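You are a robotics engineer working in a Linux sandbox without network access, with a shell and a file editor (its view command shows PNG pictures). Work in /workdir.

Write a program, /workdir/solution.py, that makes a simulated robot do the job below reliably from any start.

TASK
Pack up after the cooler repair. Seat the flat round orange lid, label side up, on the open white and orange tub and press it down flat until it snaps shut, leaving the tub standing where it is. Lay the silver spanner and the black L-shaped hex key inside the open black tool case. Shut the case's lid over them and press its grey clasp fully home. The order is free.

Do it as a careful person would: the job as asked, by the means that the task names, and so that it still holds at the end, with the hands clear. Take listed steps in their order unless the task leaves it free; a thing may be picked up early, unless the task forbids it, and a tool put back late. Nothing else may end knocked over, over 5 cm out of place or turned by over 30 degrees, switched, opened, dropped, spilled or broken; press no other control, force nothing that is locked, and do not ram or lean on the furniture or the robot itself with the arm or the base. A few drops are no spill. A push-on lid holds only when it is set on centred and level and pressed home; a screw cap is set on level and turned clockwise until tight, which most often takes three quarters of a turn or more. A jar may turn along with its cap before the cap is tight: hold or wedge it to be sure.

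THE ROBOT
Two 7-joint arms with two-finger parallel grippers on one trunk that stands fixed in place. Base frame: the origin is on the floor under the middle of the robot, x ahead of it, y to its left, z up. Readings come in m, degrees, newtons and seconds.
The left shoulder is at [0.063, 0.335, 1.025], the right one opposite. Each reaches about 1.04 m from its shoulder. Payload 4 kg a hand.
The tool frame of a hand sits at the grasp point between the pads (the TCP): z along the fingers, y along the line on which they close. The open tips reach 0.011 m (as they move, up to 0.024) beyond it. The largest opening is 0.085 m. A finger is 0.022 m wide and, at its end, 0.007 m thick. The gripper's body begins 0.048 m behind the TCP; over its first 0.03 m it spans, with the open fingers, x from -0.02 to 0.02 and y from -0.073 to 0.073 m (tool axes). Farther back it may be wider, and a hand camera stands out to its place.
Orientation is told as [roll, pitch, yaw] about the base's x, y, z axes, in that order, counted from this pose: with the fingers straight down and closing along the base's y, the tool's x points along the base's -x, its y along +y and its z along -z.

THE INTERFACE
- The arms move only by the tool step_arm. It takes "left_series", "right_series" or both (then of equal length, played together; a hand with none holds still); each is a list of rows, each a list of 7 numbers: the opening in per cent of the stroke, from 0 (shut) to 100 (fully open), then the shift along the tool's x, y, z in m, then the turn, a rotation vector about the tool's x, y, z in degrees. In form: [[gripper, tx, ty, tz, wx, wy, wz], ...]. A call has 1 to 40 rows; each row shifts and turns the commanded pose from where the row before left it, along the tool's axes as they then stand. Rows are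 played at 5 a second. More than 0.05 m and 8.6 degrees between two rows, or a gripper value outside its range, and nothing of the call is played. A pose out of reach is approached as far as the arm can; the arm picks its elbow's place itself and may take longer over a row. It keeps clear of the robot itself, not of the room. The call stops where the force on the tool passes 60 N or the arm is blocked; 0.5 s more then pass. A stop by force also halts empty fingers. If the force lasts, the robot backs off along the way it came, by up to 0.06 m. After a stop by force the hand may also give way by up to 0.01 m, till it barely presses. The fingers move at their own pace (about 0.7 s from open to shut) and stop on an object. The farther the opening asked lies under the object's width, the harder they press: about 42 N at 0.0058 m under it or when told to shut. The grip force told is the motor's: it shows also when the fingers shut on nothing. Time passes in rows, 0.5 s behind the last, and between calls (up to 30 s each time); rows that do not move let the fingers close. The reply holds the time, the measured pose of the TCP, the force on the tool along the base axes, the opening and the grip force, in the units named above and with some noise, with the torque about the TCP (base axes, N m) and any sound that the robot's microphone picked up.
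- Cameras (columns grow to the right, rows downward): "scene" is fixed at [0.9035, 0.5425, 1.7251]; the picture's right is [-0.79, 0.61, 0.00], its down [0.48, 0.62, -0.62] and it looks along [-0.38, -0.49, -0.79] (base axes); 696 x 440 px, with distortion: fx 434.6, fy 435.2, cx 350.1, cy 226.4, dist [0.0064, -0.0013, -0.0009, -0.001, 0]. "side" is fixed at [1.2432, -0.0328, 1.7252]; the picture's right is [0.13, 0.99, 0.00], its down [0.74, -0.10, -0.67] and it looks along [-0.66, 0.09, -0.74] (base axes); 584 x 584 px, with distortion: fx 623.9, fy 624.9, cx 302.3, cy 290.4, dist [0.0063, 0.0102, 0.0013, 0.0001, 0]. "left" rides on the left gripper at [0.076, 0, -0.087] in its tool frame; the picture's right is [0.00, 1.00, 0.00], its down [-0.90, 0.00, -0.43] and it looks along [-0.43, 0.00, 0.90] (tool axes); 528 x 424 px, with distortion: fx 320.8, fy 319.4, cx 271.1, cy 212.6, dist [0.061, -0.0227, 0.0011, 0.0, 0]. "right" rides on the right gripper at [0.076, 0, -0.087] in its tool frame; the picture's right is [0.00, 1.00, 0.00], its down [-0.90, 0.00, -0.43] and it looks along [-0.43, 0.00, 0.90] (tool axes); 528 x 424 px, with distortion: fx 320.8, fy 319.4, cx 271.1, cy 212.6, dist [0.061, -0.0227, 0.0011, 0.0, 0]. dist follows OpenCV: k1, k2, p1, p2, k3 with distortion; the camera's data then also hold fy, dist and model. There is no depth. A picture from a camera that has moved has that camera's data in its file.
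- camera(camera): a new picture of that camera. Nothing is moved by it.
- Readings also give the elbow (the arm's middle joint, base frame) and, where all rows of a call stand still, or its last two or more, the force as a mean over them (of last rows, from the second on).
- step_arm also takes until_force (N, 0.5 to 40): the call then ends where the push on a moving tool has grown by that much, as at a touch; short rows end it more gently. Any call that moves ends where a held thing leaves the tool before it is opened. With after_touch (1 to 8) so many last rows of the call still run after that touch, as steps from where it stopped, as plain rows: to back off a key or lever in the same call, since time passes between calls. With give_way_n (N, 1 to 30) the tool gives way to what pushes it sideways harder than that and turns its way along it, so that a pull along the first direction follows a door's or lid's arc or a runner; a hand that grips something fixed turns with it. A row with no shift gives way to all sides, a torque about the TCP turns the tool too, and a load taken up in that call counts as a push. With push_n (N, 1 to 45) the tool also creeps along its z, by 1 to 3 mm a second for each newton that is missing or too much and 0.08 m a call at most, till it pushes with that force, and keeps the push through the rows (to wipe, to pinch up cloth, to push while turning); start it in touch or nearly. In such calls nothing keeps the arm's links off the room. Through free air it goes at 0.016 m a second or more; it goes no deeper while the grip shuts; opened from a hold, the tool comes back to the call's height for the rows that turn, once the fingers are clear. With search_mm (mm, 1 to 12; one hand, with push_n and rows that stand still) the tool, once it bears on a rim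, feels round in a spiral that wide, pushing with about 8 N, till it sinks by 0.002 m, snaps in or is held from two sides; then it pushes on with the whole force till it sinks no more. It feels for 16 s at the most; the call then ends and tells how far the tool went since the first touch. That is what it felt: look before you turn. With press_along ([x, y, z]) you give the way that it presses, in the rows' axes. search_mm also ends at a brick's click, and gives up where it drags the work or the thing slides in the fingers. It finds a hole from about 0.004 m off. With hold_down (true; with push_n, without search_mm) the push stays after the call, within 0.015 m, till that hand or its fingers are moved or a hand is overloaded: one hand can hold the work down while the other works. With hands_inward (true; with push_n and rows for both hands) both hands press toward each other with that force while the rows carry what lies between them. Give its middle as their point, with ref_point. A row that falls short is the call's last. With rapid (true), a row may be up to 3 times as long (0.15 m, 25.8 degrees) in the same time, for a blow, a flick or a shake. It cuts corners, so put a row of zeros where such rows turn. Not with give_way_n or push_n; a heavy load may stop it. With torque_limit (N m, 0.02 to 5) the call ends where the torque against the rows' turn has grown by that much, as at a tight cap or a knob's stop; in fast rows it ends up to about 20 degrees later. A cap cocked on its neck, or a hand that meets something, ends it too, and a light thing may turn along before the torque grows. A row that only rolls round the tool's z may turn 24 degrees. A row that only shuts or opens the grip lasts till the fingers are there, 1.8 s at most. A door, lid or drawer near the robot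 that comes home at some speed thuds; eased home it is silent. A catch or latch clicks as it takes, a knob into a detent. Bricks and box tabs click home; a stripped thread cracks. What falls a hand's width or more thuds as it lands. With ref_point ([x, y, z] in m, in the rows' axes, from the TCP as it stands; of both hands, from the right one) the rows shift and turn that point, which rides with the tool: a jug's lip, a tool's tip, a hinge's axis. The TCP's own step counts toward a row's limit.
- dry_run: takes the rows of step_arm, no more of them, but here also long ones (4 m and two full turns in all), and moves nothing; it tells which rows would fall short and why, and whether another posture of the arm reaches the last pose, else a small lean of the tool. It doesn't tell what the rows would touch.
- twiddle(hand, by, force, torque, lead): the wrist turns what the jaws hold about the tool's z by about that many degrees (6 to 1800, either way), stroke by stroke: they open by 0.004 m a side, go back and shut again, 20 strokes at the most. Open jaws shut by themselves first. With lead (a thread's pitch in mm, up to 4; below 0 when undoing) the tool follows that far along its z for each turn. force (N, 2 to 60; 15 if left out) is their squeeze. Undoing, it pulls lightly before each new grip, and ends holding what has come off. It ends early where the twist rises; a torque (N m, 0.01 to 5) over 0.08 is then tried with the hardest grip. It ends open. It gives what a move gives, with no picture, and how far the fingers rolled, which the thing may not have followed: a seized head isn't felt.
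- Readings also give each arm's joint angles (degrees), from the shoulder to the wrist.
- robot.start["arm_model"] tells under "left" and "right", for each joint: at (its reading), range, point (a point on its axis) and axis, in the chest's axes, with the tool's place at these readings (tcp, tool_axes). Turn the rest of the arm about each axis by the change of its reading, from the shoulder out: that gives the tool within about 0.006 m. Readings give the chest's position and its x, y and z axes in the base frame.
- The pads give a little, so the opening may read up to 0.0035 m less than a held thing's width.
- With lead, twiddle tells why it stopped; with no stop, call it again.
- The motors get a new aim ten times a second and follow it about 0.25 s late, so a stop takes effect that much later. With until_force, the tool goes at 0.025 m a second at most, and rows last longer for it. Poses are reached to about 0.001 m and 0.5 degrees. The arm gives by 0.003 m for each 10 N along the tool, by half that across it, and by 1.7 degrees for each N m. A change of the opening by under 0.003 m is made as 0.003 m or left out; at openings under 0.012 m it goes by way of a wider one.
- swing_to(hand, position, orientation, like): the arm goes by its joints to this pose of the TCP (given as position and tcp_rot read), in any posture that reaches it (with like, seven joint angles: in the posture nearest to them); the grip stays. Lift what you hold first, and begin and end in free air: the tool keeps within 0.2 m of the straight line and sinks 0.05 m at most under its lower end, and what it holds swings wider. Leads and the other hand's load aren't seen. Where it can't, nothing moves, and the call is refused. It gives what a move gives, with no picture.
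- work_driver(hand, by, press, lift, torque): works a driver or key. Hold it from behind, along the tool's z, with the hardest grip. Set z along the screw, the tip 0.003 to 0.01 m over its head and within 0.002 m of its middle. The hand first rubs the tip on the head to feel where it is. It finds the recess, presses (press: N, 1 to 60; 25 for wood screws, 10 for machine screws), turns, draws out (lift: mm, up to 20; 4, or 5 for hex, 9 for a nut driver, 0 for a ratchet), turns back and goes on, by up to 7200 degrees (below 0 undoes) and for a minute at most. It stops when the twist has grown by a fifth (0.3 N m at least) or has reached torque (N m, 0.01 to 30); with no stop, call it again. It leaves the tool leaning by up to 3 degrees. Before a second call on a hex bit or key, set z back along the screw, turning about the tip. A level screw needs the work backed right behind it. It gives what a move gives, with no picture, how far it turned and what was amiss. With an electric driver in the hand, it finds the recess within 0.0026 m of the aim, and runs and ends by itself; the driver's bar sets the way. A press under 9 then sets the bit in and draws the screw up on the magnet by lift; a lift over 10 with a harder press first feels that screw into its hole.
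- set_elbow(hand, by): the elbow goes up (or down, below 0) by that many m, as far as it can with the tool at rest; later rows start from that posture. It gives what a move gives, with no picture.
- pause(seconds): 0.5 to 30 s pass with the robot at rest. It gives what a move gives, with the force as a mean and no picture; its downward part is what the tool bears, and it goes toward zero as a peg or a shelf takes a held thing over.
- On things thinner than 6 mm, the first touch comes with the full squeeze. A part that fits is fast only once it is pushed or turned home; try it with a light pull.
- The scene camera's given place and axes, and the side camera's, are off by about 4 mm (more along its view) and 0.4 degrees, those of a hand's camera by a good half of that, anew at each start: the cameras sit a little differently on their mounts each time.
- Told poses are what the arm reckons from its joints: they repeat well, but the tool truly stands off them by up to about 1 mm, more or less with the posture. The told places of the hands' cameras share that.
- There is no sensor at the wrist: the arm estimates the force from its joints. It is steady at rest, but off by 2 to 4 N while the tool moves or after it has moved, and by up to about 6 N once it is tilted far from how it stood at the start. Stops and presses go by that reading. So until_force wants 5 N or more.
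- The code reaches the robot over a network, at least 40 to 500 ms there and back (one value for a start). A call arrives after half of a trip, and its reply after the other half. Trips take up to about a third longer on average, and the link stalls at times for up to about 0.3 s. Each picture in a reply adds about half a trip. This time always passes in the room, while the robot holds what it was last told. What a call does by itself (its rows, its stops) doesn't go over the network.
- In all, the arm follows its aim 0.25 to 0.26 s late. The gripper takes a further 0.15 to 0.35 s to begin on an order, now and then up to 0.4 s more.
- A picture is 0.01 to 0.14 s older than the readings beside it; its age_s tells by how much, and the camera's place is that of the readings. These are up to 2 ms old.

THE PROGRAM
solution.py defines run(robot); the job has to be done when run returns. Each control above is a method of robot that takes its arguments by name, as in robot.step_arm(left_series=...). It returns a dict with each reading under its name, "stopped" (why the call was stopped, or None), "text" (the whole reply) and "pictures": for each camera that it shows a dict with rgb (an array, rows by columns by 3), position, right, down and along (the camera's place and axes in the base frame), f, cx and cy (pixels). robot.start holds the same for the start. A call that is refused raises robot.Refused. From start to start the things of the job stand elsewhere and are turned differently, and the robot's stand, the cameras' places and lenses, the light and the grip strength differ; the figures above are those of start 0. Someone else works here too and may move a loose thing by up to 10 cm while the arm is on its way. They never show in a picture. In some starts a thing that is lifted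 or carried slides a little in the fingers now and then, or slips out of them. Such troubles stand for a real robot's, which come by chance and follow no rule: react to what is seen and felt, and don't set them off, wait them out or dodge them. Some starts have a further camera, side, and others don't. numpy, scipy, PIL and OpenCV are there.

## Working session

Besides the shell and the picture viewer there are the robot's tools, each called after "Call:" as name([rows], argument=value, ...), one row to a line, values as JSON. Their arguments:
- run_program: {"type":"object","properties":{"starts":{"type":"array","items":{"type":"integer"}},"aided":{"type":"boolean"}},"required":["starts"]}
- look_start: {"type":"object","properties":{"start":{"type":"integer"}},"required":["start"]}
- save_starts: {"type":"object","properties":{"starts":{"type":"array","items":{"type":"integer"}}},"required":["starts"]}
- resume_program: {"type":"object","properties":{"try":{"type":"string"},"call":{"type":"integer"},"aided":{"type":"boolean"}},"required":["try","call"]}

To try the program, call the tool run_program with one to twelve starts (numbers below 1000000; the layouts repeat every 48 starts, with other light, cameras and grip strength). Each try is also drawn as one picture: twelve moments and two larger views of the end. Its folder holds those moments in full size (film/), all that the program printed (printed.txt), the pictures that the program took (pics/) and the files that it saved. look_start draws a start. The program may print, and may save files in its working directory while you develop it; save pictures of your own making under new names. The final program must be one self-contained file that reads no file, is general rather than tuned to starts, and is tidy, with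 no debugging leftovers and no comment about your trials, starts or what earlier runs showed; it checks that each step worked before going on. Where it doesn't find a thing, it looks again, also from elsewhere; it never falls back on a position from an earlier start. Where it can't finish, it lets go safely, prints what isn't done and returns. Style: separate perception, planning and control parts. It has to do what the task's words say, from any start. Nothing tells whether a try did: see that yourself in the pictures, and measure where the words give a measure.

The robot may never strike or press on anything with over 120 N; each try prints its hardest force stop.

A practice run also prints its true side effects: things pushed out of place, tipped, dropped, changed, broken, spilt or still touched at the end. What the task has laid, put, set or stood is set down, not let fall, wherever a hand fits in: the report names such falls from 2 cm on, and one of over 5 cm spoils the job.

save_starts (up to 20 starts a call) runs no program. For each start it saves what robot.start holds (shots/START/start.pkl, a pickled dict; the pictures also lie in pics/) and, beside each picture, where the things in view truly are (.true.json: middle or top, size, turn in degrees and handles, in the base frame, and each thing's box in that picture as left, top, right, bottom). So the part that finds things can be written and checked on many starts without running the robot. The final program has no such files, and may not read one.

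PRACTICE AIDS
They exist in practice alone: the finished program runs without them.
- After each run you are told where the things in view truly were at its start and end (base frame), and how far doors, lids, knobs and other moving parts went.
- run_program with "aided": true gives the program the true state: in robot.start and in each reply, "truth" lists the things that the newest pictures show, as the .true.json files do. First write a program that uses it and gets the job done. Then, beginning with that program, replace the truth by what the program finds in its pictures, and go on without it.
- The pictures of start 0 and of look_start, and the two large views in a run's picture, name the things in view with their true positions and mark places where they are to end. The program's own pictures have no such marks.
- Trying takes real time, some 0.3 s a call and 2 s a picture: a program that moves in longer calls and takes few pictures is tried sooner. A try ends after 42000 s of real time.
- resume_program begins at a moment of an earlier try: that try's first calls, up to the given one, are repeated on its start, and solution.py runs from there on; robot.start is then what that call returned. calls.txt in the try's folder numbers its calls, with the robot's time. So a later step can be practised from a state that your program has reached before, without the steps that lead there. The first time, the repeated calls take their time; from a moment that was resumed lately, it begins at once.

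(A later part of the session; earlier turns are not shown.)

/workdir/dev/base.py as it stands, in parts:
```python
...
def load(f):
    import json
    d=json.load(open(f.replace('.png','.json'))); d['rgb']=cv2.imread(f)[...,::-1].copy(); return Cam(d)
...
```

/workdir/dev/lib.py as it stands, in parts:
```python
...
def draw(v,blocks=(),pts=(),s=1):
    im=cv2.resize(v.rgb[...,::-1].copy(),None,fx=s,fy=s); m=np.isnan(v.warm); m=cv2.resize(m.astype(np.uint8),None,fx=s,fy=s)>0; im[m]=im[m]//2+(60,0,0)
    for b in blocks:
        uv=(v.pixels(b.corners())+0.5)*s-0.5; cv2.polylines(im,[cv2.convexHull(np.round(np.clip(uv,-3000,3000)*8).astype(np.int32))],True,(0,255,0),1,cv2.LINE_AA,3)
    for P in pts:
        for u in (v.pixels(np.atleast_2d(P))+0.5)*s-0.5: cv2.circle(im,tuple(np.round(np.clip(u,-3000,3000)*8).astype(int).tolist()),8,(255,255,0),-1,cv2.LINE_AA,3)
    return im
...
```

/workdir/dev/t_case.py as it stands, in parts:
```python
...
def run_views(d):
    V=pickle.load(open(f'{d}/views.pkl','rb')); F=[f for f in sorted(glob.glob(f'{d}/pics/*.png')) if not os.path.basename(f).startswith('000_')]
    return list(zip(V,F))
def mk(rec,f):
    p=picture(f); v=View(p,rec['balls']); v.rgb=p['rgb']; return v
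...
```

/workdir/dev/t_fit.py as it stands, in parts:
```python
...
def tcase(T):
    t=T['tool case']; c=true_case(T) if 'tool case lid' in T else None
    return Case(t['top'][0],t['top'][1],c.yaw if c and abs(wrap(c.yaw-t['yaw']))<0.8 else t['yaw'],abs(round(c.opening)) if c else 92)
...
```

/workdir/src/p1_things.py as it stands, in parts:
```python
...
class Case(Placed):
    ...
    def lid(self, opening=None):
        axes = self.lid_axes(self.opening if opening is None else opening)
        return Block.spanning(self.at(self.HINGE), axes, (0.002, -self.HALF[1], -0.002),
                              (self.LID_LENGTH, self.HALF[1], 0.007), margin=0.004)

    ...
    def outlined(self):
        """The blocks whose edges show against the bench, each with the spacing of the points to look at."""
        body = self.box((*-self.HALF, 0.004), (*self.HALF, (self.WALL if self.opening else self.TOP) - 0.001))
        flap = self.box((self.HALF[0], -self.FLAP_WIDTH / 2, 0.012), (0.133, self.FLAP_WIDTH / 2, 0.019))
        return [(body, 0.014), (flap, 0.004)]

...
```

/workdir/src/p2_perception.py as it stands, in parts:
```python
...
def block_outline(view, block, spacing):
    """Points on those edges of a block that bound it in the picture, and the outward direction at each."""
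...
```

View /workdir/runs/024_start1/film.png

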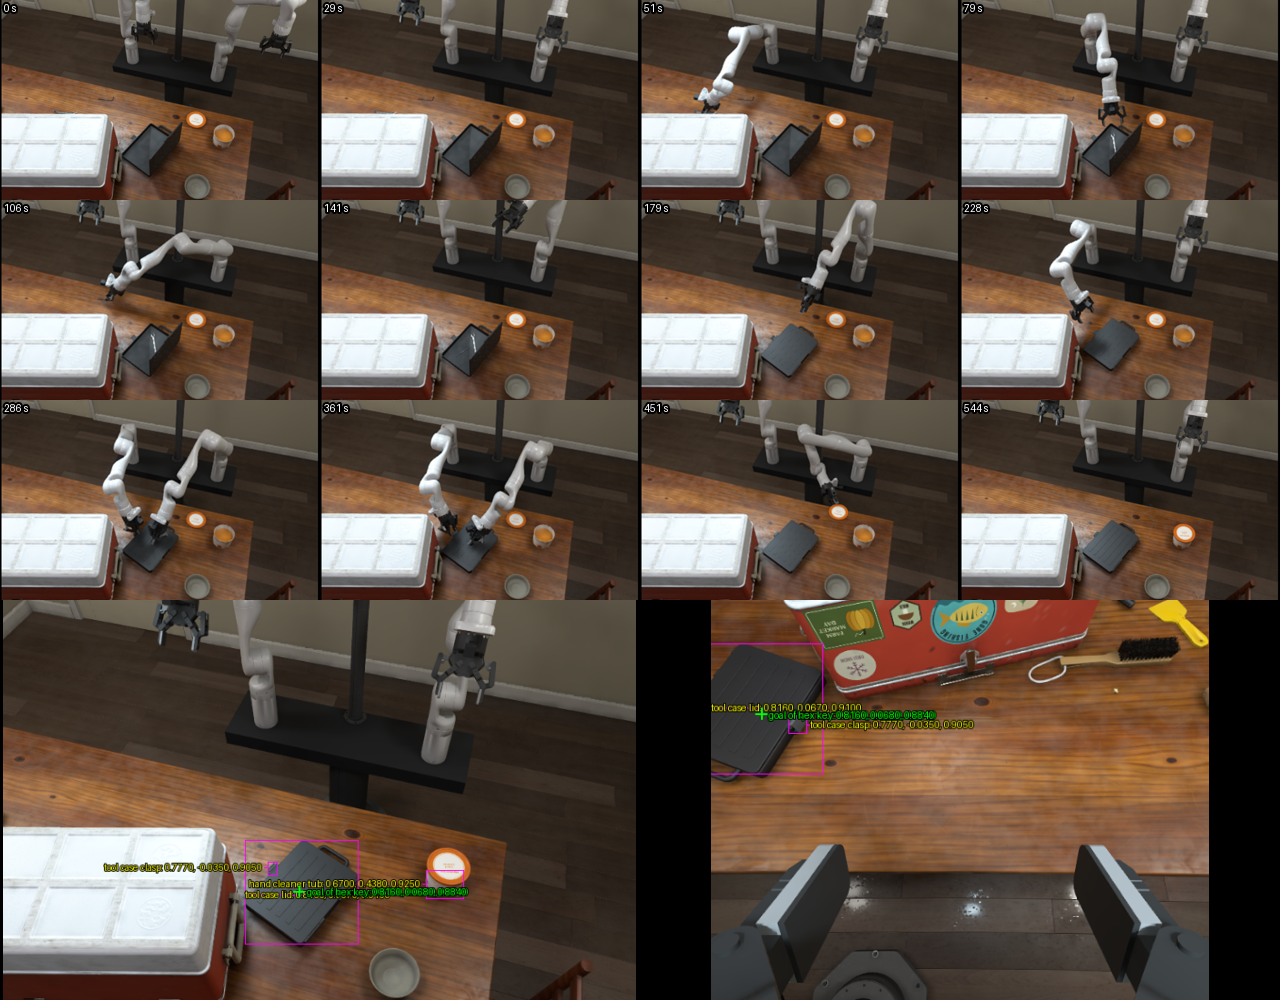

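```bash
cd /workdir && grep -n "clasp\|hold_case\|raise_flap\|find_case\|plan_c" runs/024_start1/trace.txt | sed -n 1,200p | sed 's/| spanner[^|]*//; s/| hex key[^|]*//' | cut -c1-230 | sed -n '22,110p'
```

```text
103:71 210 move<drag_case<close_clasp l [0.746, 0.0903, 1.0298] F [-1.5, -2.8, 1.9] w 0.0601    |  case lid [[0.802 0.067 0.91] -0.0] | ase clasp [[0.76 -0.043 0.889] 75.0] | case body [[0.784 0.071 0.893] -111.0 0]
109:      find_case [0.8027 0.0749] -110.9 0 0.8s
113:      plan_clasping right 0.46 {'lean': -24, 'side': -1} 0.3s
114:      plan_case_shift [-0. -0.  0.] 0.3s
116:      plan_clasping right 0.46 {'lean': -24, 'side': -1} 0.3s
119:79 VIEW 19 right check_case<confirm_case<close_clasp 
120:      find_case [0.7967 0.0719] -109.4 0 0.3s
123:81 240 grip<hold_case<close_clasp l [0.744, 0.1002, 1.024] F [-1.6, -1.4, 0.2] w 0.0   
124:82 242 move<come_down_on<hold_case l [0.7954, 0.0828, 0.9561] F [-1.4, -1.8, 0.8] w 0.0   
125:83 245 feel<come_down_on<hold_case l [0.7957, 0.0833, 0.9394] F [-2.9, -2.4, 2.6] w 0.0 stopped in row 9 (left hand): the force on the tool changed by as much  
126:84 247 press<hold_case<close_clasp l [0.7967, 0.083, 0.9391] F [-9.4, 1.3, 24.0] w 0.0    |  case lid [[0.803 0.066 0.91] -0.0] | ase clasp [[0.761 -0.043 0.889] 75.0] | case body [[0.785 0.07 0.893] -111.0 0]
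127:85 250 press<hold_case<close_clasp l [0.799, 0.0822, 0.9393] F [-3.5, -0.7, 2.7] w 0.0 stopped in row 6 (left hand): the arm was blocked; the commanded pose    |  case lid [[0.805 0.065 0.91] -0.0] | ase clasp [[0.763 -0.044 0
128:86 252 press<hold_case<close_clasp l [0.8005, 0.0815, 0.9388] F [-6.7, 0.1, 16.7] w 0.0    |  case lid [[0.807 0.065 0.91] -0.0] | ase clasp [[0.765 -0.045 0.889] 75.0] | case body [[0.789 0.069 0.893] -111.0 0]
129:87 255 press<hold_case<close_clasp l [0.8015, 0.0813, 0.9387] F [-10.1, 2.5, 29.8] w 0.0    |  case lid [[0.808 0.064 0.91] -0.0] | ase clasp [[0.767 -0.045 0.889] 75.0] | case body [[0.791 0.068 0.893] -111.0 0]
130:88 VIEW 20 right check_case<confirm_case<close_clasp 
131:      find_case [0.8052 0.0694] -110.5 0 0.3s
132:89 258 grip<raise_flap<close_clasp r [0.7374, -0.0974, 1.001] F [-1.7, 0.7, 0.8] w 0.0428   
133:90 260 move<raise_flap<close_clasp r [0.7554, -0.064, 0.9455] F [0.0, 0.3, -0.6] w 0.0428   
134:91 264 feel<raise_flap<close_clasp r [0.7559, -0.065, 0.9097] F [1.4, -0.2, -0.4] w 0.0428    |  case lid [[0.809 0.064 0.91] -0.0]
135:92 266 grip<raise_flap<close_clasp r [0.7584, -0.0663, 0.9103] F [5.4, 1.8, 0.0] w 0.0279    | ase clasp [[0.767 -0.045 0.889] 74.7]
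136:93 271 raise_flap<close_clasp<carry_out r [0.7601, -0.0612, 0.9258] F [2.2, -2.4, -3.4] w 0.0279    |  case lid [[0.808 0.064 0.91] -0.0] | ase clasp [[0.767 -0.044 0.898] 38.6]
137:94 273 grip<raise_flap<close_clasp r [0.7602, -0.0609, 0.9254] F [-0.7, 0.2, -1.1] w 0.0437    |  case lid [[0.809 0.064 0.91] -0.0] | ase clasp [[0.767 -0.044 0.898] 38.5]
138:95 275 move<press_clasp<close_clasp r [0.7457, -0.0893, 0.9361] F [1.3, 1.7, -2.4] w 0.0437   
139:96 277 grip<press_clasp<close_clasp r [0.7456, -0.0889, 0.9358] F [0.0, 0.9, -0.3] w 0.0   
140:97 282 feel<press_clasp<close_clasp r [0.7605, -0.0518, 0.9386] F [0.6, -1.4, 0.5] w 0.0 stopped in row 16 (right hand): the force on the tool changed by as mu   | ase clasp [[0.767 -0.044 0.9] 31.9]
141:98 284 press<press_clasp<close_clasp r [0.7657, -0.0407, 0.9461] F [-5.9, -6.5, 10.2] w 0.0    | ase clasp [[0.769 -0.04 0.904] 7.6]
142:99 286 press<press_clasp<close_clasp r [0.7739, -0.0268, 0.939] F [-5.8, -9.0, 10.5] w 0.0    |  case lid [[0.812 0.066 0.91] -0.0] | ase clasp [[0.772 -0.038 0.903] 11.3] | case body [[0.794 0.07 0.893] -111.0 0]
143:100 288 ease_off<press_clasp<close_clasp r [0.7598, -0.0553, 0.9408] F [-0.9, -0.3, -1.8] w 0.0    | ase clasp [[0.77 -0.043 0.896] 46.2]
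144:101 290 move<press_clasp<close_clasp r [0.7376, -0.0968, 1.002] F [0.2, 1.0, -0.2] w 0.0   
145:102 293 ease_off<close_clasp<carry_out l [0.801, 0.082, 0.9581] F [-2.6, -1.1, 0.3] w 0.0    |  case lid [[0.808 0.066 0.91] -0.0] | ase clasp [[0.767 -0.043 0.896] 46.2] | case body [[0.791 0.07 0.893] -111.0 0]
146:103 295 move<close_clasp<carry_out l [0.7446, 0.1, 1.0248] F [-0.9, -1.6, 0.2] w 0.0   
154:      find_case [0.8107 0.0734] -110.0 0 0.7s
158:      plan_clasping right 1.29 {'lean': -24, 'side': 1} 0.3s
159:      plan_case_shift [-0. -0.  0.] 0.3s
161:      plan_clasping right 1.29 {'lean': -24, 'side': 1} 0.3s
163:112 VIEW 23 right check_case<confirm_case<close_clasp 
164:      find_case [0.8092 0.0594] -111.4 0 0.2s
167:114 330 grip<hold_case<close_clasp l [0.7742, 0.1121, 1.024] F [-1.7, -3.0, 1.7] w 0.0   
168:115 332 move<come_down_on<hold_case l [0.8099, 0.0713, 0.9567] F [-1.1, -2.3, 2.2] w 0.0   
169:116 335 feel<come_down_on<hold_case l [0.8095, 0.0718, 0.9395] F [-1.6, -2.2, 2.3] w 0.0 stopped in row 9 (left hand): the force on the tool changed by as much  
170:117 337 press<hold_case<close_clasp l [0.8101, 0.0712, 0.939] F [-9.3, -0.9, 23.9] w 0.0    |  case lid [[0.809 0.065 0.91] -0.0] | ase clasp [[0.768 -0.044 0.896] 46.2] | case body [[0.792 0.069 0.893] -111.0 0]
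171:118 340 press<hold_case<close_clasp l [0.8121, 0.0707, 0.9393] F [-2.8, -1.1, 3.1] w 0.0 stopped in row 6 (left hand): the arm was blocked; the commanded pose    |  case lid [[0.811 0.065 0.91] -0.0] | ase clasp [[0.77 -0.044 
172:119 342 press<hold_case<close_clasp l [0.8138, 0.0705, 0.939] F [-4.9, -0.2, 17.1] w 0.0    |  case lid [[0.813 0.064 0.91] -0.0] | ase clasp [[0.771 -0.045 0.896] 46.3] | case body [[0.795 0.068 0.893] -111.0 0]
173:120 344 press<hold_case<close_clasp l [0.8144, 0.0703, 0.9387] F [-10.3, 1.3, 29.8] w 0.0    |  case lid [[0.814 0.064 0.91] -0.0] | ase clasp [[0.772 -0.045 0.896] 46.3] | case body [[0.796 0.068 0.893] -111.0 0]
174:121 VIEW 24 right check_case<confirm_case<close_clasp  | ase clasp [[0.773 -0.045 0.896] 46.3]
175:      find_case [0.8227 0.0679] -113.4 0 0.2s
176:122 348 grip<raise_flap<close_clasp r [0.7478, -0.0987, 1.0008] F [2.0, 0.8, 0.0] w 0.0428   
177:123 350 move<raise_flap<close_clasp r [0.7664, -0.0637, 0.9445] F [0.3, 0.3, -1.0] w 0.0428   
178:124 354 feel<raise_flap<close_clasp r [0.7661, -0.0635, 0.9091] F [-0.7, 0.1, -1.1] w 0.0428    | ase clasp [[0.773 -0.045 0.896] 46.4]
179:125 357 grip<raise_flap<close_clasp r [0.7664, -0.064, 0.9092] F [0.3, 0.7, 0.1] w 0.0285    |  case lid [[0.815 0.064 0.91] -0.0] | ase clasp [[0.774 -0.046 0.896] 47.0] | case body [[0.798 0.067 0.893] -111.0 0]
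180:126 361 raise_flap<close_clasp<carry_out r [0.7693, -0.0568, 0.9222] F [-1.8, -1.9, -8.1] w 0.0279    |  case lid [[0.816 0.063 0.91] -0.0] | ase clasp [[0.776 -0.041 0.904] 8.1]
181:127 364 grip<raise_flap<close_clasp r [0.7694, -0.0567, 0.9224] F [0.1, 0.5, -0.5] w 0.0437    |  case lid [[0.816 0.064 0.91] -0.0] | ase clasp [[0.776 -0.041 0.904] 9.6] | case body [[0.798 0.068 0.893] -111.0 0]
182:128 367 move<press_clasp<close_clasp r [0.7559, -0.0878, 0.9351] F [-0.4, 1.6, -1.8] w 0.0437   
183:129 369 grip<press_clasp<close_clasp r [0.7554, -0.0878, 0.9351] F [-0.1, 1.4, -0.2] w 0.0   
184:130 372 feel<press_clasp<close_clasp r [0.7678, -0.0622, 0.9342] F [0.9, -0.1, -0.6] w 0.0 stopped in row 13 (right hand): the force on the tool changed by as mu   |  case lid [[0.817 0.064 0.91] -0.0] | ase clasp [[0.777 -0.0
185:131 375 press<press_clasp<close_clasp r [0.7717, -0.0591, 0.9332] F [-4.8, -9.5, 1.0] w 0.0    |  case lid [[0.819 0.067 0.91] -0.0] | ase clasp [[0.78 -0.037 0.904] 6.0] | case body [[0.801 0.07 0.893] -111.0 0]
186:132 377 press<press_clasp<close_clasp r [0.7762, -0.0517, 0.9344] F [-7.5, -13.2, 6.9] w 0.0  ['heard: click']  | tool case [-110.0] |  case lid [[0.822 0.071 0.91] -0.0] | ase clasp [[0.784 -0.031 0.905] -0.0] | case body [[0
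187:133 379 ease_off<press_clasp<close_clasp r [0.7606, -0.0761, 0.9387] F [0.4, 1.1, -0.4] w 0.0    | ase clasp [[0.784 -0.031 0.905] 0.0]
188:134 381 move<press_clasp<close_clasp r [0.7478, -0.0995, 1.0019] F [1.5, 0.3, -0.4] w 0.0   
189:135 383 ease_off<close_clasp<carry_out l [0.8147, 0.0704, 0.9556] F [-1.7, -1.2, 1.0] w 0.0    | tool case [-111.0] |  case lid [[0.816 0.067 0.91] -0.0] | ase clasp [[0.777 -0.035 0.905] 0.0] | case body [[0.798 0.071 0.893] 
190:136 386 move<close_clasp<carry_out l [0.7743, 0.1133, 1.0244] F [-0.3, -2.2, 0.5] w 0.0   
197:      find_case [0.8172 0.0759] -110.3 0 0.7s
202:      find_case [0.8182 0.0754] -110.1 0 0.7s
```

```bash
cd /workdir && grep -n "close_clasp\|hold_case\|shut_case\|find_case\|plan_c\|withdraw" runs/024_start0/trace.txt | sed 's/| spanner[^|]*//; s/| hex key[^|]*//' | cut -c1-230 | sed -n '8,60p'; grep -c "held thing left" runs/*/printed.txt | grep -v ":0"
```

```text
88:      find_case [0.6457 0.1055] -73.5 104.75 0.7s
92:63 VIEW 16 left check_case<confirm_case<shut_case 
93:      find_case [0.6387 0.126 ] -63.6 104.75 0.3s
97:      find_case [0.6457 0.1065] -73.6 106.0 0.6s
101:68 VIEW 19 left check_case<confirm_case<shut_case 
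102:      find_case [0.6447 0.103 ] -72.1 106.0 0.3s
103:69 151 grip<shut_case<close_clasp l [0.4181, 0.1728, 1.1273] F [0.5, 0.0, -1.0] w 0.0465   
104:70 152 move<shut_case<close_clasp l [0.4496, 0.1898, 1.0928] F [-0.2, -1.1, -0.5] w 0.0465   
105:71 155 feel<shut_case<close_clasp l [0.4725, 0.2051, 1.0716] F [0.6, -1.6, -0.4] w 0.0465   
106:72 164 move<shut_case<close_clasp l [0.5223, 0.0802, 1.0582] F [-0.5, -0.8, -0.1] w 0.0465    |  case lid [[0.635 0.143 0.99] 52.5]
107:73 170 move<shut_case<close_clasp l [0.5555, 0.0033, 0.9467] F [-0.6, -1.3, -2.0] w 0.0465    |  case lid [[0.647 0.104 0.922] 6.6] | ase clasp [[0.682 -0.009 0.889] 75.0] | case body [[0.631 0.096 0.893] -73.0 0]
108:74 173 move<shut_case<close_clasp l [0.5305, -0.0049, 0.9474] F [-0.5, -0.7, -0.6] w 0.0465  ['heard: thud']  |  case lid [[0.648 0.103 0.91] -0.0] | case body [[0.631 0.095 0.893] -73.0 0]
109:75 174 move<shut_case<close_clasp l [0.5295, -0.0036, 0.9453] F [-0.3, -0.9, -0.3] w 0.0465   
110:76 176 move<shut_case<close_clasp l [0.477, -0.0394, 0.9949] F [0.6, 0.3, -1.6] w 0.0465   
115:      find_case [0.6467 0.1055] -73.3 0 0.7s
121:      plan_clasping left 0.99 {'lean': 18, 'side': 1} 2.8s
122:      plan_case_shift [-0. -0.  0.] 2.8s
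126:      plan_clasping left 0.99 {'lean': 18, 'side': 1} 2.7s
128:82 VIEW 22 left check_case<confirm_case<close_clasp 
129:      find_case [0.6492 0.105 ] -72.9 0 0.2s
134:86 208 grip<hold_case<close_clasp r [0.5721, 0.097, 1.0108] F [-2.3, 0.0, -1.8] w 0.0   
135:87 210 move<come_down_on<hold_case r [0.6269, 0.1417, 0.9566] F [0.0, -1.4, -0.6] w 0.0    | ware bowl [[0.98 0.41 0.903] -90.0 0]
136:88 212 feel<come_down_on<hold_case r [0.6264, 0.1417, 0.9367] F [0.4, -2.6, 0.6] w 0.0 stopped in row 9 (right hand): the force on the tool changed by as muc  
137:89 214 press<hold_case<close_clasp r [0.6278, 0.1431, 0.935] F [-5.5, -8.4, 24.2] w 0.0    |  case lid [[0.65 0.105 0.91] -0.0] | ase clasp [[0.684 -0.007 0.889] 75.0] | case body [[0.633 0.097 0.893] -73.0 0]
138:90 216 press<hold_case<close_clasp r [0.6285, 0.1439, 0.9347] F [-8.5, -12.4, 38.4] w 0.0    |  case lid [[0.651 0.106 0.91] -0.0] | ase clasp [[0.685 -0.006 0.889] 75.0] | case body [[0.634 0.098 0.893] -73.0 0]
139:91 VIEW 23 left check_case<confirm_case<close_clasp 
140:      find_case [0.6527 0.1065] -73.3 0 0.3s
141:92 219 grip<raise_flap<close_clasp l [0.6748, 0.0126, 1.0062] F [-1.4, 0.6, -0.3] w 0.0437    | case body [[0.634 0.099 0.893] -73.0 0]
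142:93 220 move<raise_flap<close_clasp l [0.6897, -0.0165, 0.9458] F [-1.7, -0.3, 0.0] w 0.0437    | case body [[0.635 0.099 0.893] -73.0 0]
143:94 223 feel<raise_flap<close_clasp l [0.6895, -0.0162, 0.9105] F [0.5, 0.4, 0.0] w 0.0437    |  case lid [[0.651 0.107 0.91] -0.0] | ase clasp [[0.685 -0.005 0.889] 75.0]
144:95 226 grip<raise_flap<close_clasp l [0.6891, -0.016, 0.9102] F [-1.4, 1.0, -0.1] w 0.028    | ase clasp [[0.686 -0.005 0.889] 75.0]
145:96 229 raise_flap<close_clasp<carry_out l [0.6874, -0.0102, 0.9294] F [0.1, -3.0, -2.9] w 0.028    |  case lid [[0.652 0.107 0.91] -0.0] | ase clasp [[0.685 -0.003 0.901] 26.8]
146:97 231 grip<raise_flap<close_clasp l [0.6872, -0.0101, 0.9293] F [-0.7, 1.3, 0.1] w 0.0427    | ase clasp [[0.685 -0.002 0.901] 25.9]
147:98 233 move<press_clasp<close_clasp l [0.6964, -0.0392, 0.9315] F [-0.3, 1.2, -1.4] w 0.0427   
148:99 234 grip<press_clasp<close_clasp l [0.6966, -0.0387, 0.9313] F [-0.6, 0.6, -1.6] w 0.0   
149:100 238 feel<press_clasp<close_clasp l [0.6877, -0.0101, 0.9325] F [0.4, -1.5, -0.4] w 0.0 stopped in row 14 (left hand): the force on the tool changed by as muc   |  case lid [[0.652 0.108 0.91] -0.0] | ase clasp [[0.684 0.00
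150:101 240 press<press_clasp<close_clasp l [0.6846, -0.0048, 0.9329] F [3.3, -8.1, 3.2] w 0.0    | tool case [-74.0] |  case lid [[0.651 0.113 0.91] -0.0] | ase clasp [[0.682 0.006 0.904] 6.5] | case body [[0.634 0.105 0.893] -74
151:102 242 press<press_clasp<close_clasp l [0.6816, 0.0007, 0.933] F [7.6, -15.1, 5.3] w 0.0  ['heard: click']  |  case lid [[0.649 0.115 0.91] -0.0] | ase clasp [[0.68 0.01 0.905] -0.0] | case body [[0.633 0.108 0.893] -74.0 0]
152:103 244 ease_off<press_clasp<close_clasp l [0.6923, -0.0237, 0.9338] F [-0.2, 0.6, -0.8] w 0.0    | ase clasp [[0.68 0.01 0.905] 0.0]
153:104 245 move<press_clasp<close_clasp l [0.6745, 0.0122, 1.006] F [-0.7, -0.2, -1.0] w 0.0   
154:105 247 ease_off<close_clasp<carry_out r [0.6283, 0.1422, 0.9443] F [1.3, -2.8, -2.5] w 0.0    |  case lid [[0.648 0.107 0.91] -0.0] | ase clasp [[0.678 0.002 0.905] 0.0] | case body [[0.631 0.1 0.893] -74.0 0]
155:106 249 move<close_clasp<carry_out r [0.5716, 0.0967, 1.0108] F [0.7, -1.3, -0.6] w 0.0   
164:      find_case [0.6477 0.1105] -73.5 0 0.6s
169:      find_case [0.6482 0.111 ] -74.4 0 0.6s
runs/016_start0/printed.txt:2
runs/024_start0/printed.txt:1
runs/024_start19/printed.txt:3
runs/024_start8/printed.txt:2
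```

```bash
cd /workdir && cat dev/t_case.py dev/t_fit.py dev/t_show.py; grep -c thud runs/024*/trace.txt; python3 dev/t_fit.py 024 2>&1 | tail -50
```

```text
exec(open('/workdir/dev/lib.py').read())
def run_views(d):
    V=pickle.load(open(f'{d}/views.pkl','rb')); F=[f for f in sorted(glob.glob(f'{d}/pics/*.png')) if not os.path.basename(f).startswith('000_')]
    return list(zip(V,F))
def mk(rec,f):
    p=picture(f); v=View(p,rec['balls']); v.rgb=p['rgb']; return v
if __name__=='__main__':
    d=sys.argv[1]; R=run_views(d); ims=[]
    for i in map(int,sys.argv[2:]):
        rec,f=R[i]; v=mk(rec,f); c=true_case(rec['truth']); 
        ims.append(draw(v,pts=[case_outline(v,c)[0]]))
    while len(ims)%3: ims.append(ims[0]*0)
    cv2.imwrite('tmp/m1.png',np.vstack([np.hstack(ims[i:i+3]) for i in range(0,len(ims),3)]))
exec(open('/workdir/dev/t_case.py').read().split("if __name__")[0])
np.set_printoptions(suppress=True)
def tcase(T):
    t=T['tool case']; c=true_case(T) if 'tool case lid' in T else None
    return Case(t['top'][0],t['top'][1],c.yaw if c and abs(wrap(c.yaw-t['yaw']))<0.8 else t['yaw'],abs(round(c.opening)) if c else 92)
D=[]
for d in sorted(glob.glob('runs/'+(sys.argv[1] if len(sys.argv)>1 else '021')+'_start*')):
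    if not os.path.exists(d+'/views.pkl'): continue
    R=run_views(d); last=None
    for i,(rec,f) in enumerate(R):
        if 'tool case' not in rec['truth']: continue
        if 'check_case' in rec['where']: D.append((d,i,rec['where'].split('<')[1],[mk(rec,f)],tcase(rec['truth'])))
        elif 'glance' in rec['where'] and rec['camera']=='right':
            c=tcase(rec['truth']); key=(tuple(c.origin.round(2)),round(c.opening/10))
            if key!=last: D.append((d,i,'glance',[mk(*R[i-1]),mk(rec,f)],c))
            last=key
def evaluate(fit,verbose=False):
    rng=np.random.default_rng(0); E={}; t=time.time()
    for d,i,w,V,c in D:
        for rep in range(2):
            g=fit(V,Case(*(c.origin[:2]+rng.normal(0,0.005,2)),c.yaw+rng.normal(0,2),c.opening and c.opening+rng.normal(0,3)))
            pt=lambda c: c.at(0.125,0,0) if c.opening==0 else c.at(Case.HINGE)+0.17*c.lid_axes(c.opening)[:,0]
            e=np.r_[1000*((g.origin-c.origin)@c.axes)[:2],wrap(g.yaw-c.yaw),g.opening-c.opening,1000*((pt(g)-pt(c))@c.axes)[:2]]
            E.setdefault(w+(' shut' if c.opening<10 else ''),[]).append(e)
            if verbose and np.abs(e).max()>verbose: print(d[5:],i,w,c.opening,e.round(1))
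    for w,e in E.items(): e=np.array(e); print(f'{w:18s} n={len(e)} mean',e.mean(0).round(1),'rms',np.sqrt((e**2).mean(0)).round(1),'max',np.abs(e).max(0).round(1))
    print((time.time()-t)/len(D)/2)
if __name__=='__main__':
    evaluate(fit_case_outline,7)
exec(open('/workdir/dev/t_case.py').read().split("if __name__")[0])
ims=[]
for a in sys.argv[1:]:
    d,i=a.split(':'); rec,f=run_views('runs/'+d)[int(i)]; ims.append(cv2.imread(f))
ims=[cv2.resize(i,(528,424)) for i in ims]
while len(ims)%3: ims.append(ims[0]*0)
cv2.imwrite('tmp/m1.png',np.vstack([np.hstack(ims[i:i+3]) for i in range(0,len(ims),3)]))
runs/024_start0/trace.txt:1
runs/024_start1/trace.txt:1
runs/024_start19/trace.txt:3
runs/024_start8/trace.txt:1
024_start0 12 transfer_tool 92 [ 1.9  0.8  0.8  3.1 -7.4 -0.9]
024_start0 16 confirm_case 105 [-23.9   2.8   9.4   1.1 -25.  -21.5]
024_start0 16 confirm_case 105 [ -1.8  -1.3  -2.    4.5 -14.4   4.3]
024_start0 19 confirm_case 105 [  0.5  -0.3  -1.7   5.9 -16.    4.6]
024_start1 4 transfer_tool 92 [-0.1  3.2 -1.6 -4.  11.7  5.9]
024_start1 4 transfer_tool 92 [  0.1   3.5  -1.9   6.  -17.6   7.5]
024_start1 7 glance 92 [-8.3 -1.6  0.1 -3.3  1.4 -1.9]
024_start1 7 glance 92 [ -8.5  -2.1   0.1   3.9 -20.   -2.3]
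024_start1 9 transfer_tool 92 [ -0.5  -2.6   0.6   4.7 -14.5  -4. ]
024_start1 9 transfer_tool 92 [-0.5 -2.5  0.6  3.1 -9.6 -3.8]
024_start1 13 confirm_case 92 [-8.8 -2.5 -1.6 -4.2  3.7  0.2]
024_start1 13 confirm_case 92 [-8.7 -2.2 -1.8 -3.2  0.9  0.9]
024_start1 15 glance 0 [-7.7 -2.6 -0.1  0.  -7.7 -2.8]
024_start1 15 glance 0 [-7.9 -2.4 -0.1  0.  -7.9 -2.7]
024_start1 18 glance 0 [-7.8 -2.3  0.   0.  -7.8 -2.3]
024_start1 18 glance 0 [-7.7 -2.1 -0.1  0.  -7.7 -2.3]
024_start1 22 glance 0 [-7.2 -1.2  0.9  0.  -7.3  0.6]
024_start1 22 glance 0 [-7.1 -1.4  1.   0.  -7.2  0.7]
024_start1 24 confirm_case 0 [-6.6 12.9 -7.   0.  -7.5 -2.4]
024_start1 26 glance 0 [-7.9 -1.6  0.3  0.  -7.9 -1. ]
024_start1 26 glance 0 [-8.  -1.4  0.1  0.  -8.  -1.2]
024_start19 10 transfer_tool 92 [-1.2 -1.6  0.7  2.8 -9.3 -3.1]
024_start19 13 glance 105 [ -1.2   0.6   0.1   3.1 -10.    0.5]
024_start19 13 glance 105 [-1.3  1.1  0.2 -3.1  7.7  0.7]
024_start19 25 confirm_case 105 [-3.8 -3.7  1.6 -0.2 -3.3 -7.6]
024_start19 25 confirm_case 105 [-3.9 -4.   1.8 -1.8  1.2 -8.4]
024_start8 4 transfer_tool 92 [  3.4  -2.8   0.2   9.2 -23.6  -3.3]
024_start8 4 transfer_tool 92 [ 1.7  4.4 -2.9  2.  -4.2 10.2]
024_start8 7 glance 92 [ 3.1 -0.1 -0.  -4.4 16.2  0. ]
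024_start8 9 transfer_tool 92 [ 4.  -2.6  0.8 -3.5 14.5 -3.9]
024_start8 9 transfer_tool 92 [ 4.1 -2.9  0.8 -3.4 14.3 -4.3]
024_start8 13 confirm_case 92 [ 2.4 -4.8  1.9 -1.5  6.8 -8.1]
024_start8 13 confirm_case 92 [  2.3  -5.    2.1   7.7 -20.2  -9.7]
transfer_tool      n=16 mean [ 0.9  0.1 -0.   1.6 -3.7  0.2] rms [ 1.9  2.5  1.2  3.8 11.2  4.5] max [ 4.1  4.4  2.9  9.2 23.6 10.2]
glance             n=12 mean [-2.2 -0.2 -0.1 -0.9  0.5  0. ] rms [4.  0.9 0.2 2.6 8.7 1. ] max [ 8.5  2.1  0.4  4.4 20.   2.3]
confirm_case       n=10 mean [-4.5 -2.3  1.1  1.1 -7.2 -5. ] rms [ 8.8  3.2  3.4  3.9 12.7  9. ] max [23.9  5.   9.4  7.7 25.  21.5]
glance shut        n=22 mean [-2.5 -0.8 -0.1  0.  -2.5 -1. ] rms [5.  1.4 0.4 0.  5.  1.6] max [8.  2.6 1.  0.  8.  2.8]
confirm_case shut  n=26 mean [-0.3 -0.5  0.1  0.  -0.3 -0.3] rms [2.9 4.2 1.7 0.  3.  2.3] max [ 6.6 12.9  7.   0.   7.5  4.8]
0.17107941938001056
```

```bash
cd /workdir && cat > dev/t_over.py <<'EOF'
exec(open('/workdir/dev/t_fit.py').read().split("D=[]")[0])
ims=[]
for a in sys.argv[1:]:
    d,i=a.split(':'); rec,f=run_views('runs/'+d)[int(i)]; v=mk(rec,f); c=tcase(rec['truth'])
    ims.append(cv2.resize(draw(v,blocks=[c.lid()],pts=[block_outline(v,b,s)[0] for b,s in c.outlined()]),(528,424)))
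while len(ims)%3: ims.append(ims[0]*0)
cv2.imwrite('tmp/m1.png',np.vstack([np.hstack(ims[i:i+3]) for i in range(0,len(ims),3)]))
EOF
python3 dev/t_over.py 024_start0:16 024_start0:19 024_start1:13 024_start19:25 024_start1:24 024_start8:13
```

```text
(no output)
```

View /workdir/tmp/m1.png

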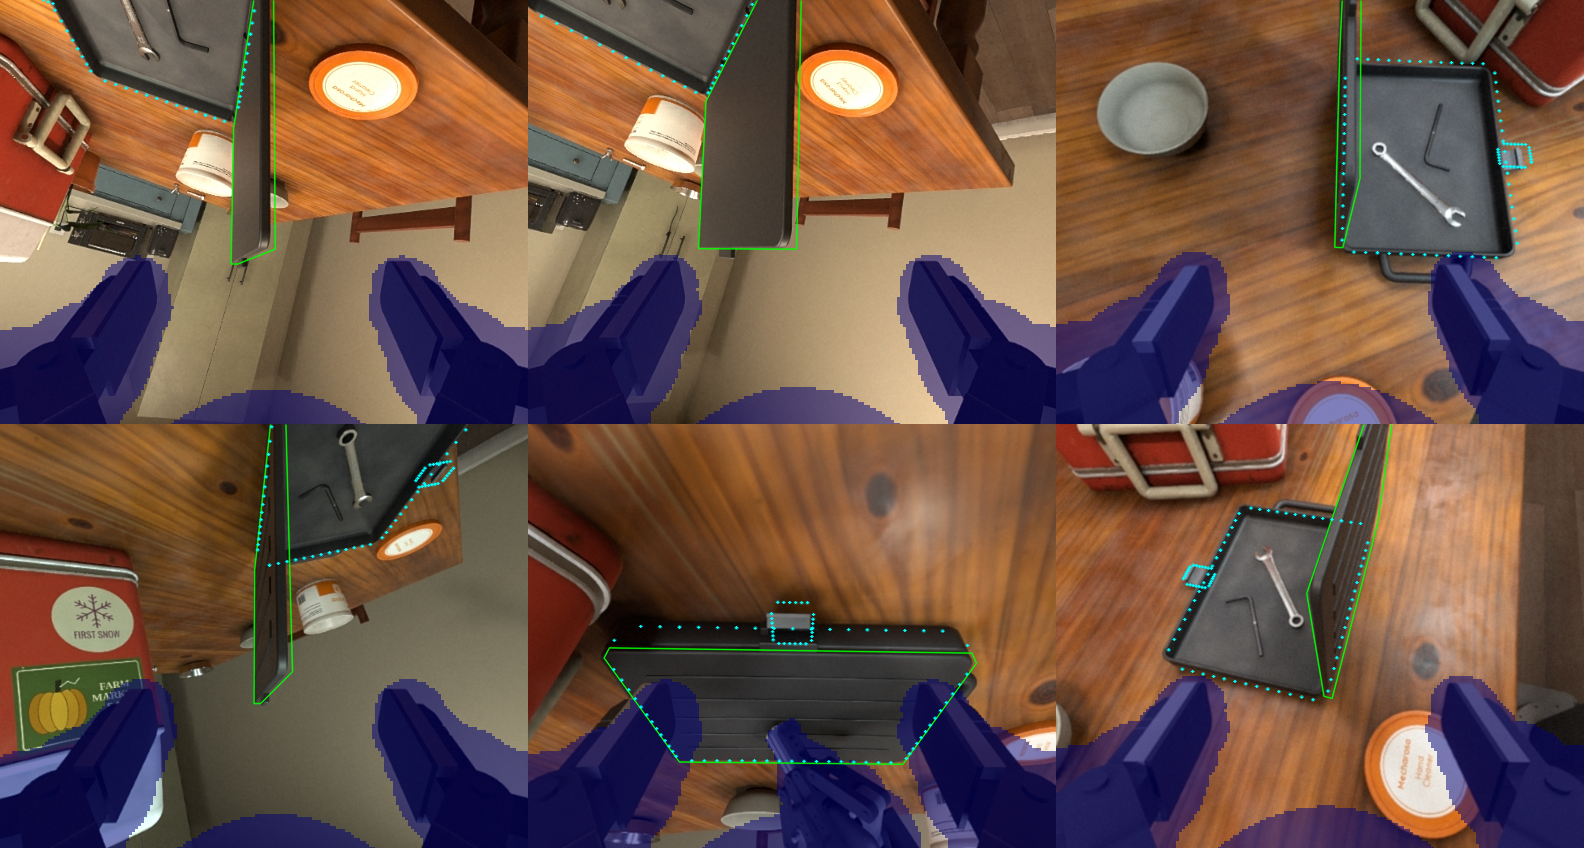

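```bash
cd /workdir && cat dev/t_cal.py dev/t_hand.py | cut -c1-250; cat > /tmp/t.py <<'EOF'
exec(open('/workdir/dev/lib.py').read())
ims=[]
for n in (0,1,8,19,5,12):
    st=pickle.load(open(f'/workdir/shots/{n}/start.pkl','rb'))
    p=st['pictures']['right']; print(n,{k:(np.round(v,3).tolist() if k!='rgb' else v.shape) for k,v in p.items() if k in('f','fy','cx','cy','rgb','dist')},st['right_grip_width'])
    ims.append(cv2.resize(p['rgb'][...,::-1],(528,424)))
cv2.imwrite('tmp/m1.png',np.vstack([np.hstack(ims[i:i+3]) for i in range(0,len(ims),3)]))
EOF
python3 /tmp/t.py
```

```text
exec(open('/workdir/dev/lib.py').read())
from scipy.optimize import minimize
data=[]
for n in range(12):
    d=f'runs/015_start{n}'; T=json.load(open(d+'/truth.json')); V=[hand_view(f) for f in sorted(glob.glob(d+'/pics/*t.png')) if '000_' not in f]
    bench=find_bench(V); o=np.array([round((bench.origin[0]-0.03)/0.05)*0.05+0.03,round(bench.origin[1]/0.05)*0.05,0.88])
    for c in('scene','side'):
        f=f'{d}/pics/000_{c}.png'
        if os.path.exists(f): v=View(picture(f),np.zeros((0,4))); v.rgb=picture(f)['rgb']; V.append(v)
    for v in V:
        col=np.clip(2*v.thinned(v.warm)-0.6,0,1); w=np.nan_to_num(col*np.clip(v.thinned(v.crimson)/0.12,-1,1))
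        data.append((v,w,o,true_case(T)))
def blocks(p,o): return [Block(o+[p[0],p[1],p[5]/2],(p[3]-p[6],p[4]-p[6],p[5]/2),yawed(p[2]),radius=abs(p[6]))]
p,val=climb(lambda p:sum(w[v.silhouette(blocks(p,o))].sum() for v,w,o,_ in data),[0.61,-0.933,16,0.17,0.275,0.215,0.03],[0.006,0.006,1,0.006,0.006,0.01,0.01],2); print(p.round(4),val)
ims=[cv2.resize(draw(v,blocks(p,o)+[Block(o+[p[0],p[1],0.31],(p[3]-0.04,p[4]-0.04,0),yawed(p[2]),radius=0.025)]),(528,424)) for v,w,o,_ in [data[i] for i in(0,2,3,-5,-3,-2,-7,-12)]]
cv2.imwrite('tmp/m1.png',np.vstack([np.hstack(ims[:4]),np.hstack(ims[4:])]))
import sys; sys.path.insert(0,'/workdir/dev')
from base import *
import os
# hand seen edge-on: picture resampled on the tool's x-z or y-z plane
out=[]
for n in range(36):
  s=pickle.load(open(f'shots/{n}/start.pkl','rb'))
  for c in s['pictures']:
    if c in('left','right'): continue
    cam=Cam(s['pictures'][c])
    for h in('left','right'):
        p=np.array(s[h+'_position']); R=rot_of(s[h+'_tcp_rot']); m=p-0.15*R[:,2]; d=unit(m-cam.p); uv=cam.proj(np.array([p,p-0.25*R[:,2]]))
        if (uv>5).all() and (uv<np.array(cam.rgb.shape[1::-1])-5).all():
            for ax in(0,1): out.append((abs(d@R[:,1-ax])*cam.K[0,0]/np.linalg.norm(m-cam.p),abs(d@R[:,1-ax]),ax,n,c,h))
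out.sort(reverse=True); ims=[]
for ax in(0,1):
  for o in [o for o in out if o[2]==ax and o[1]>0.75][:3]:
    print(o); _,_,_,n,c,h=o
    s=pickle.load(open(f'shots/{n}/start.pkl','rb')); cam=Cam(s['pictures'][c]); p=np.array(s[h+'_position']); R=rot_of(s[h+'_tcp_rot'])
    Z,X=np.meshgrid(np.arange(-0.4,0.05,0.0007),np.arange(-0.16,0.16,0.0007),indexing='ij')
    uv=cam.proj(p+Z[...,None]*R[:,2]+X[...,None]*R[:,ax]).astype(np.float32); im=cv2.remap(cam.rgb[...,::-1].copy(),uv[...,0],uv[...,1],cv2.INTER_CUBIC)
    im=(255*(im/255.)**0.6).astype(np.uint8)
    for z in np.arange(-0.35,0.04,0.05): y=int((z+0.4)/0.0007); cv2.line(im,(0,y),(999,y),(0,255,0)); cv2.putText(im,f'{z:.2f}',(0,y),0,0.4,(0,255,255))
    for x in np.arange(-0.15,0.16,0.05): y=int((x+0.16)/0.0007); cv2.line(im,(y,0),(y,999),(0,255,0)); cv2.putText(im,f'{"xy"[ax]}{x:.2f}',(y,12),0,0.4,(0,255,255))
    ims.append(im)
cv2.imwrite('tmp/m1.png',np.vstack([np.hstack(ims[:3]),np.hstack((ims[3:]*3)[:3])]))
0 {'f': 320.8, 'cx': 271.1, 'cy': 212.6, 'fy': 319.4, 'dist': [0.061, -0.023, 0.001, 0.0, 0.0], 'rgb': (424, 528, 3)} 0.0851
1 {'f': 320.8, 'cx': 271.1, 'cy': 212.6, 'fy': 319.4, 'dist': [0.061, -0.023, 0.001, 0.0, 0.0], 'rgb': (424, 528, 3)} 0.0853
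8 {'f': 320.8, 'cx': 271.1, 'cy': 212.6, 'fy': 319.4, 'dist': [0.061, -0.023, 0.001, 0.0, 0.0], 'rgb': (424, 528, 3)} 0.0853
19 {'f': 320.8, 'cx': 271.1, 'cy': 212.6, 'fy': 319.4, 'dist': [0.061, -0.023, 0.001, 0.0, 0.0], 'rgb': (424, 528, 3)} 0.0851
5 {'f': 320.8, 'cx': 271.1, 'cy': 212.6, 'fy': 319.4, 'dist': [0.061, -0.023, 0.001, 0.0, 0.0], 'rgb': (424, 528, 3)} 0.0851
12 {'f': 320.8, 'cx': 271.1, 'cy': 212.6, 'fy': 319.4, 'dist': [0.061, -0.023, 0.001, 0.0, 0.0], 'rgb': (424, 528, 3)} 0.0853
```

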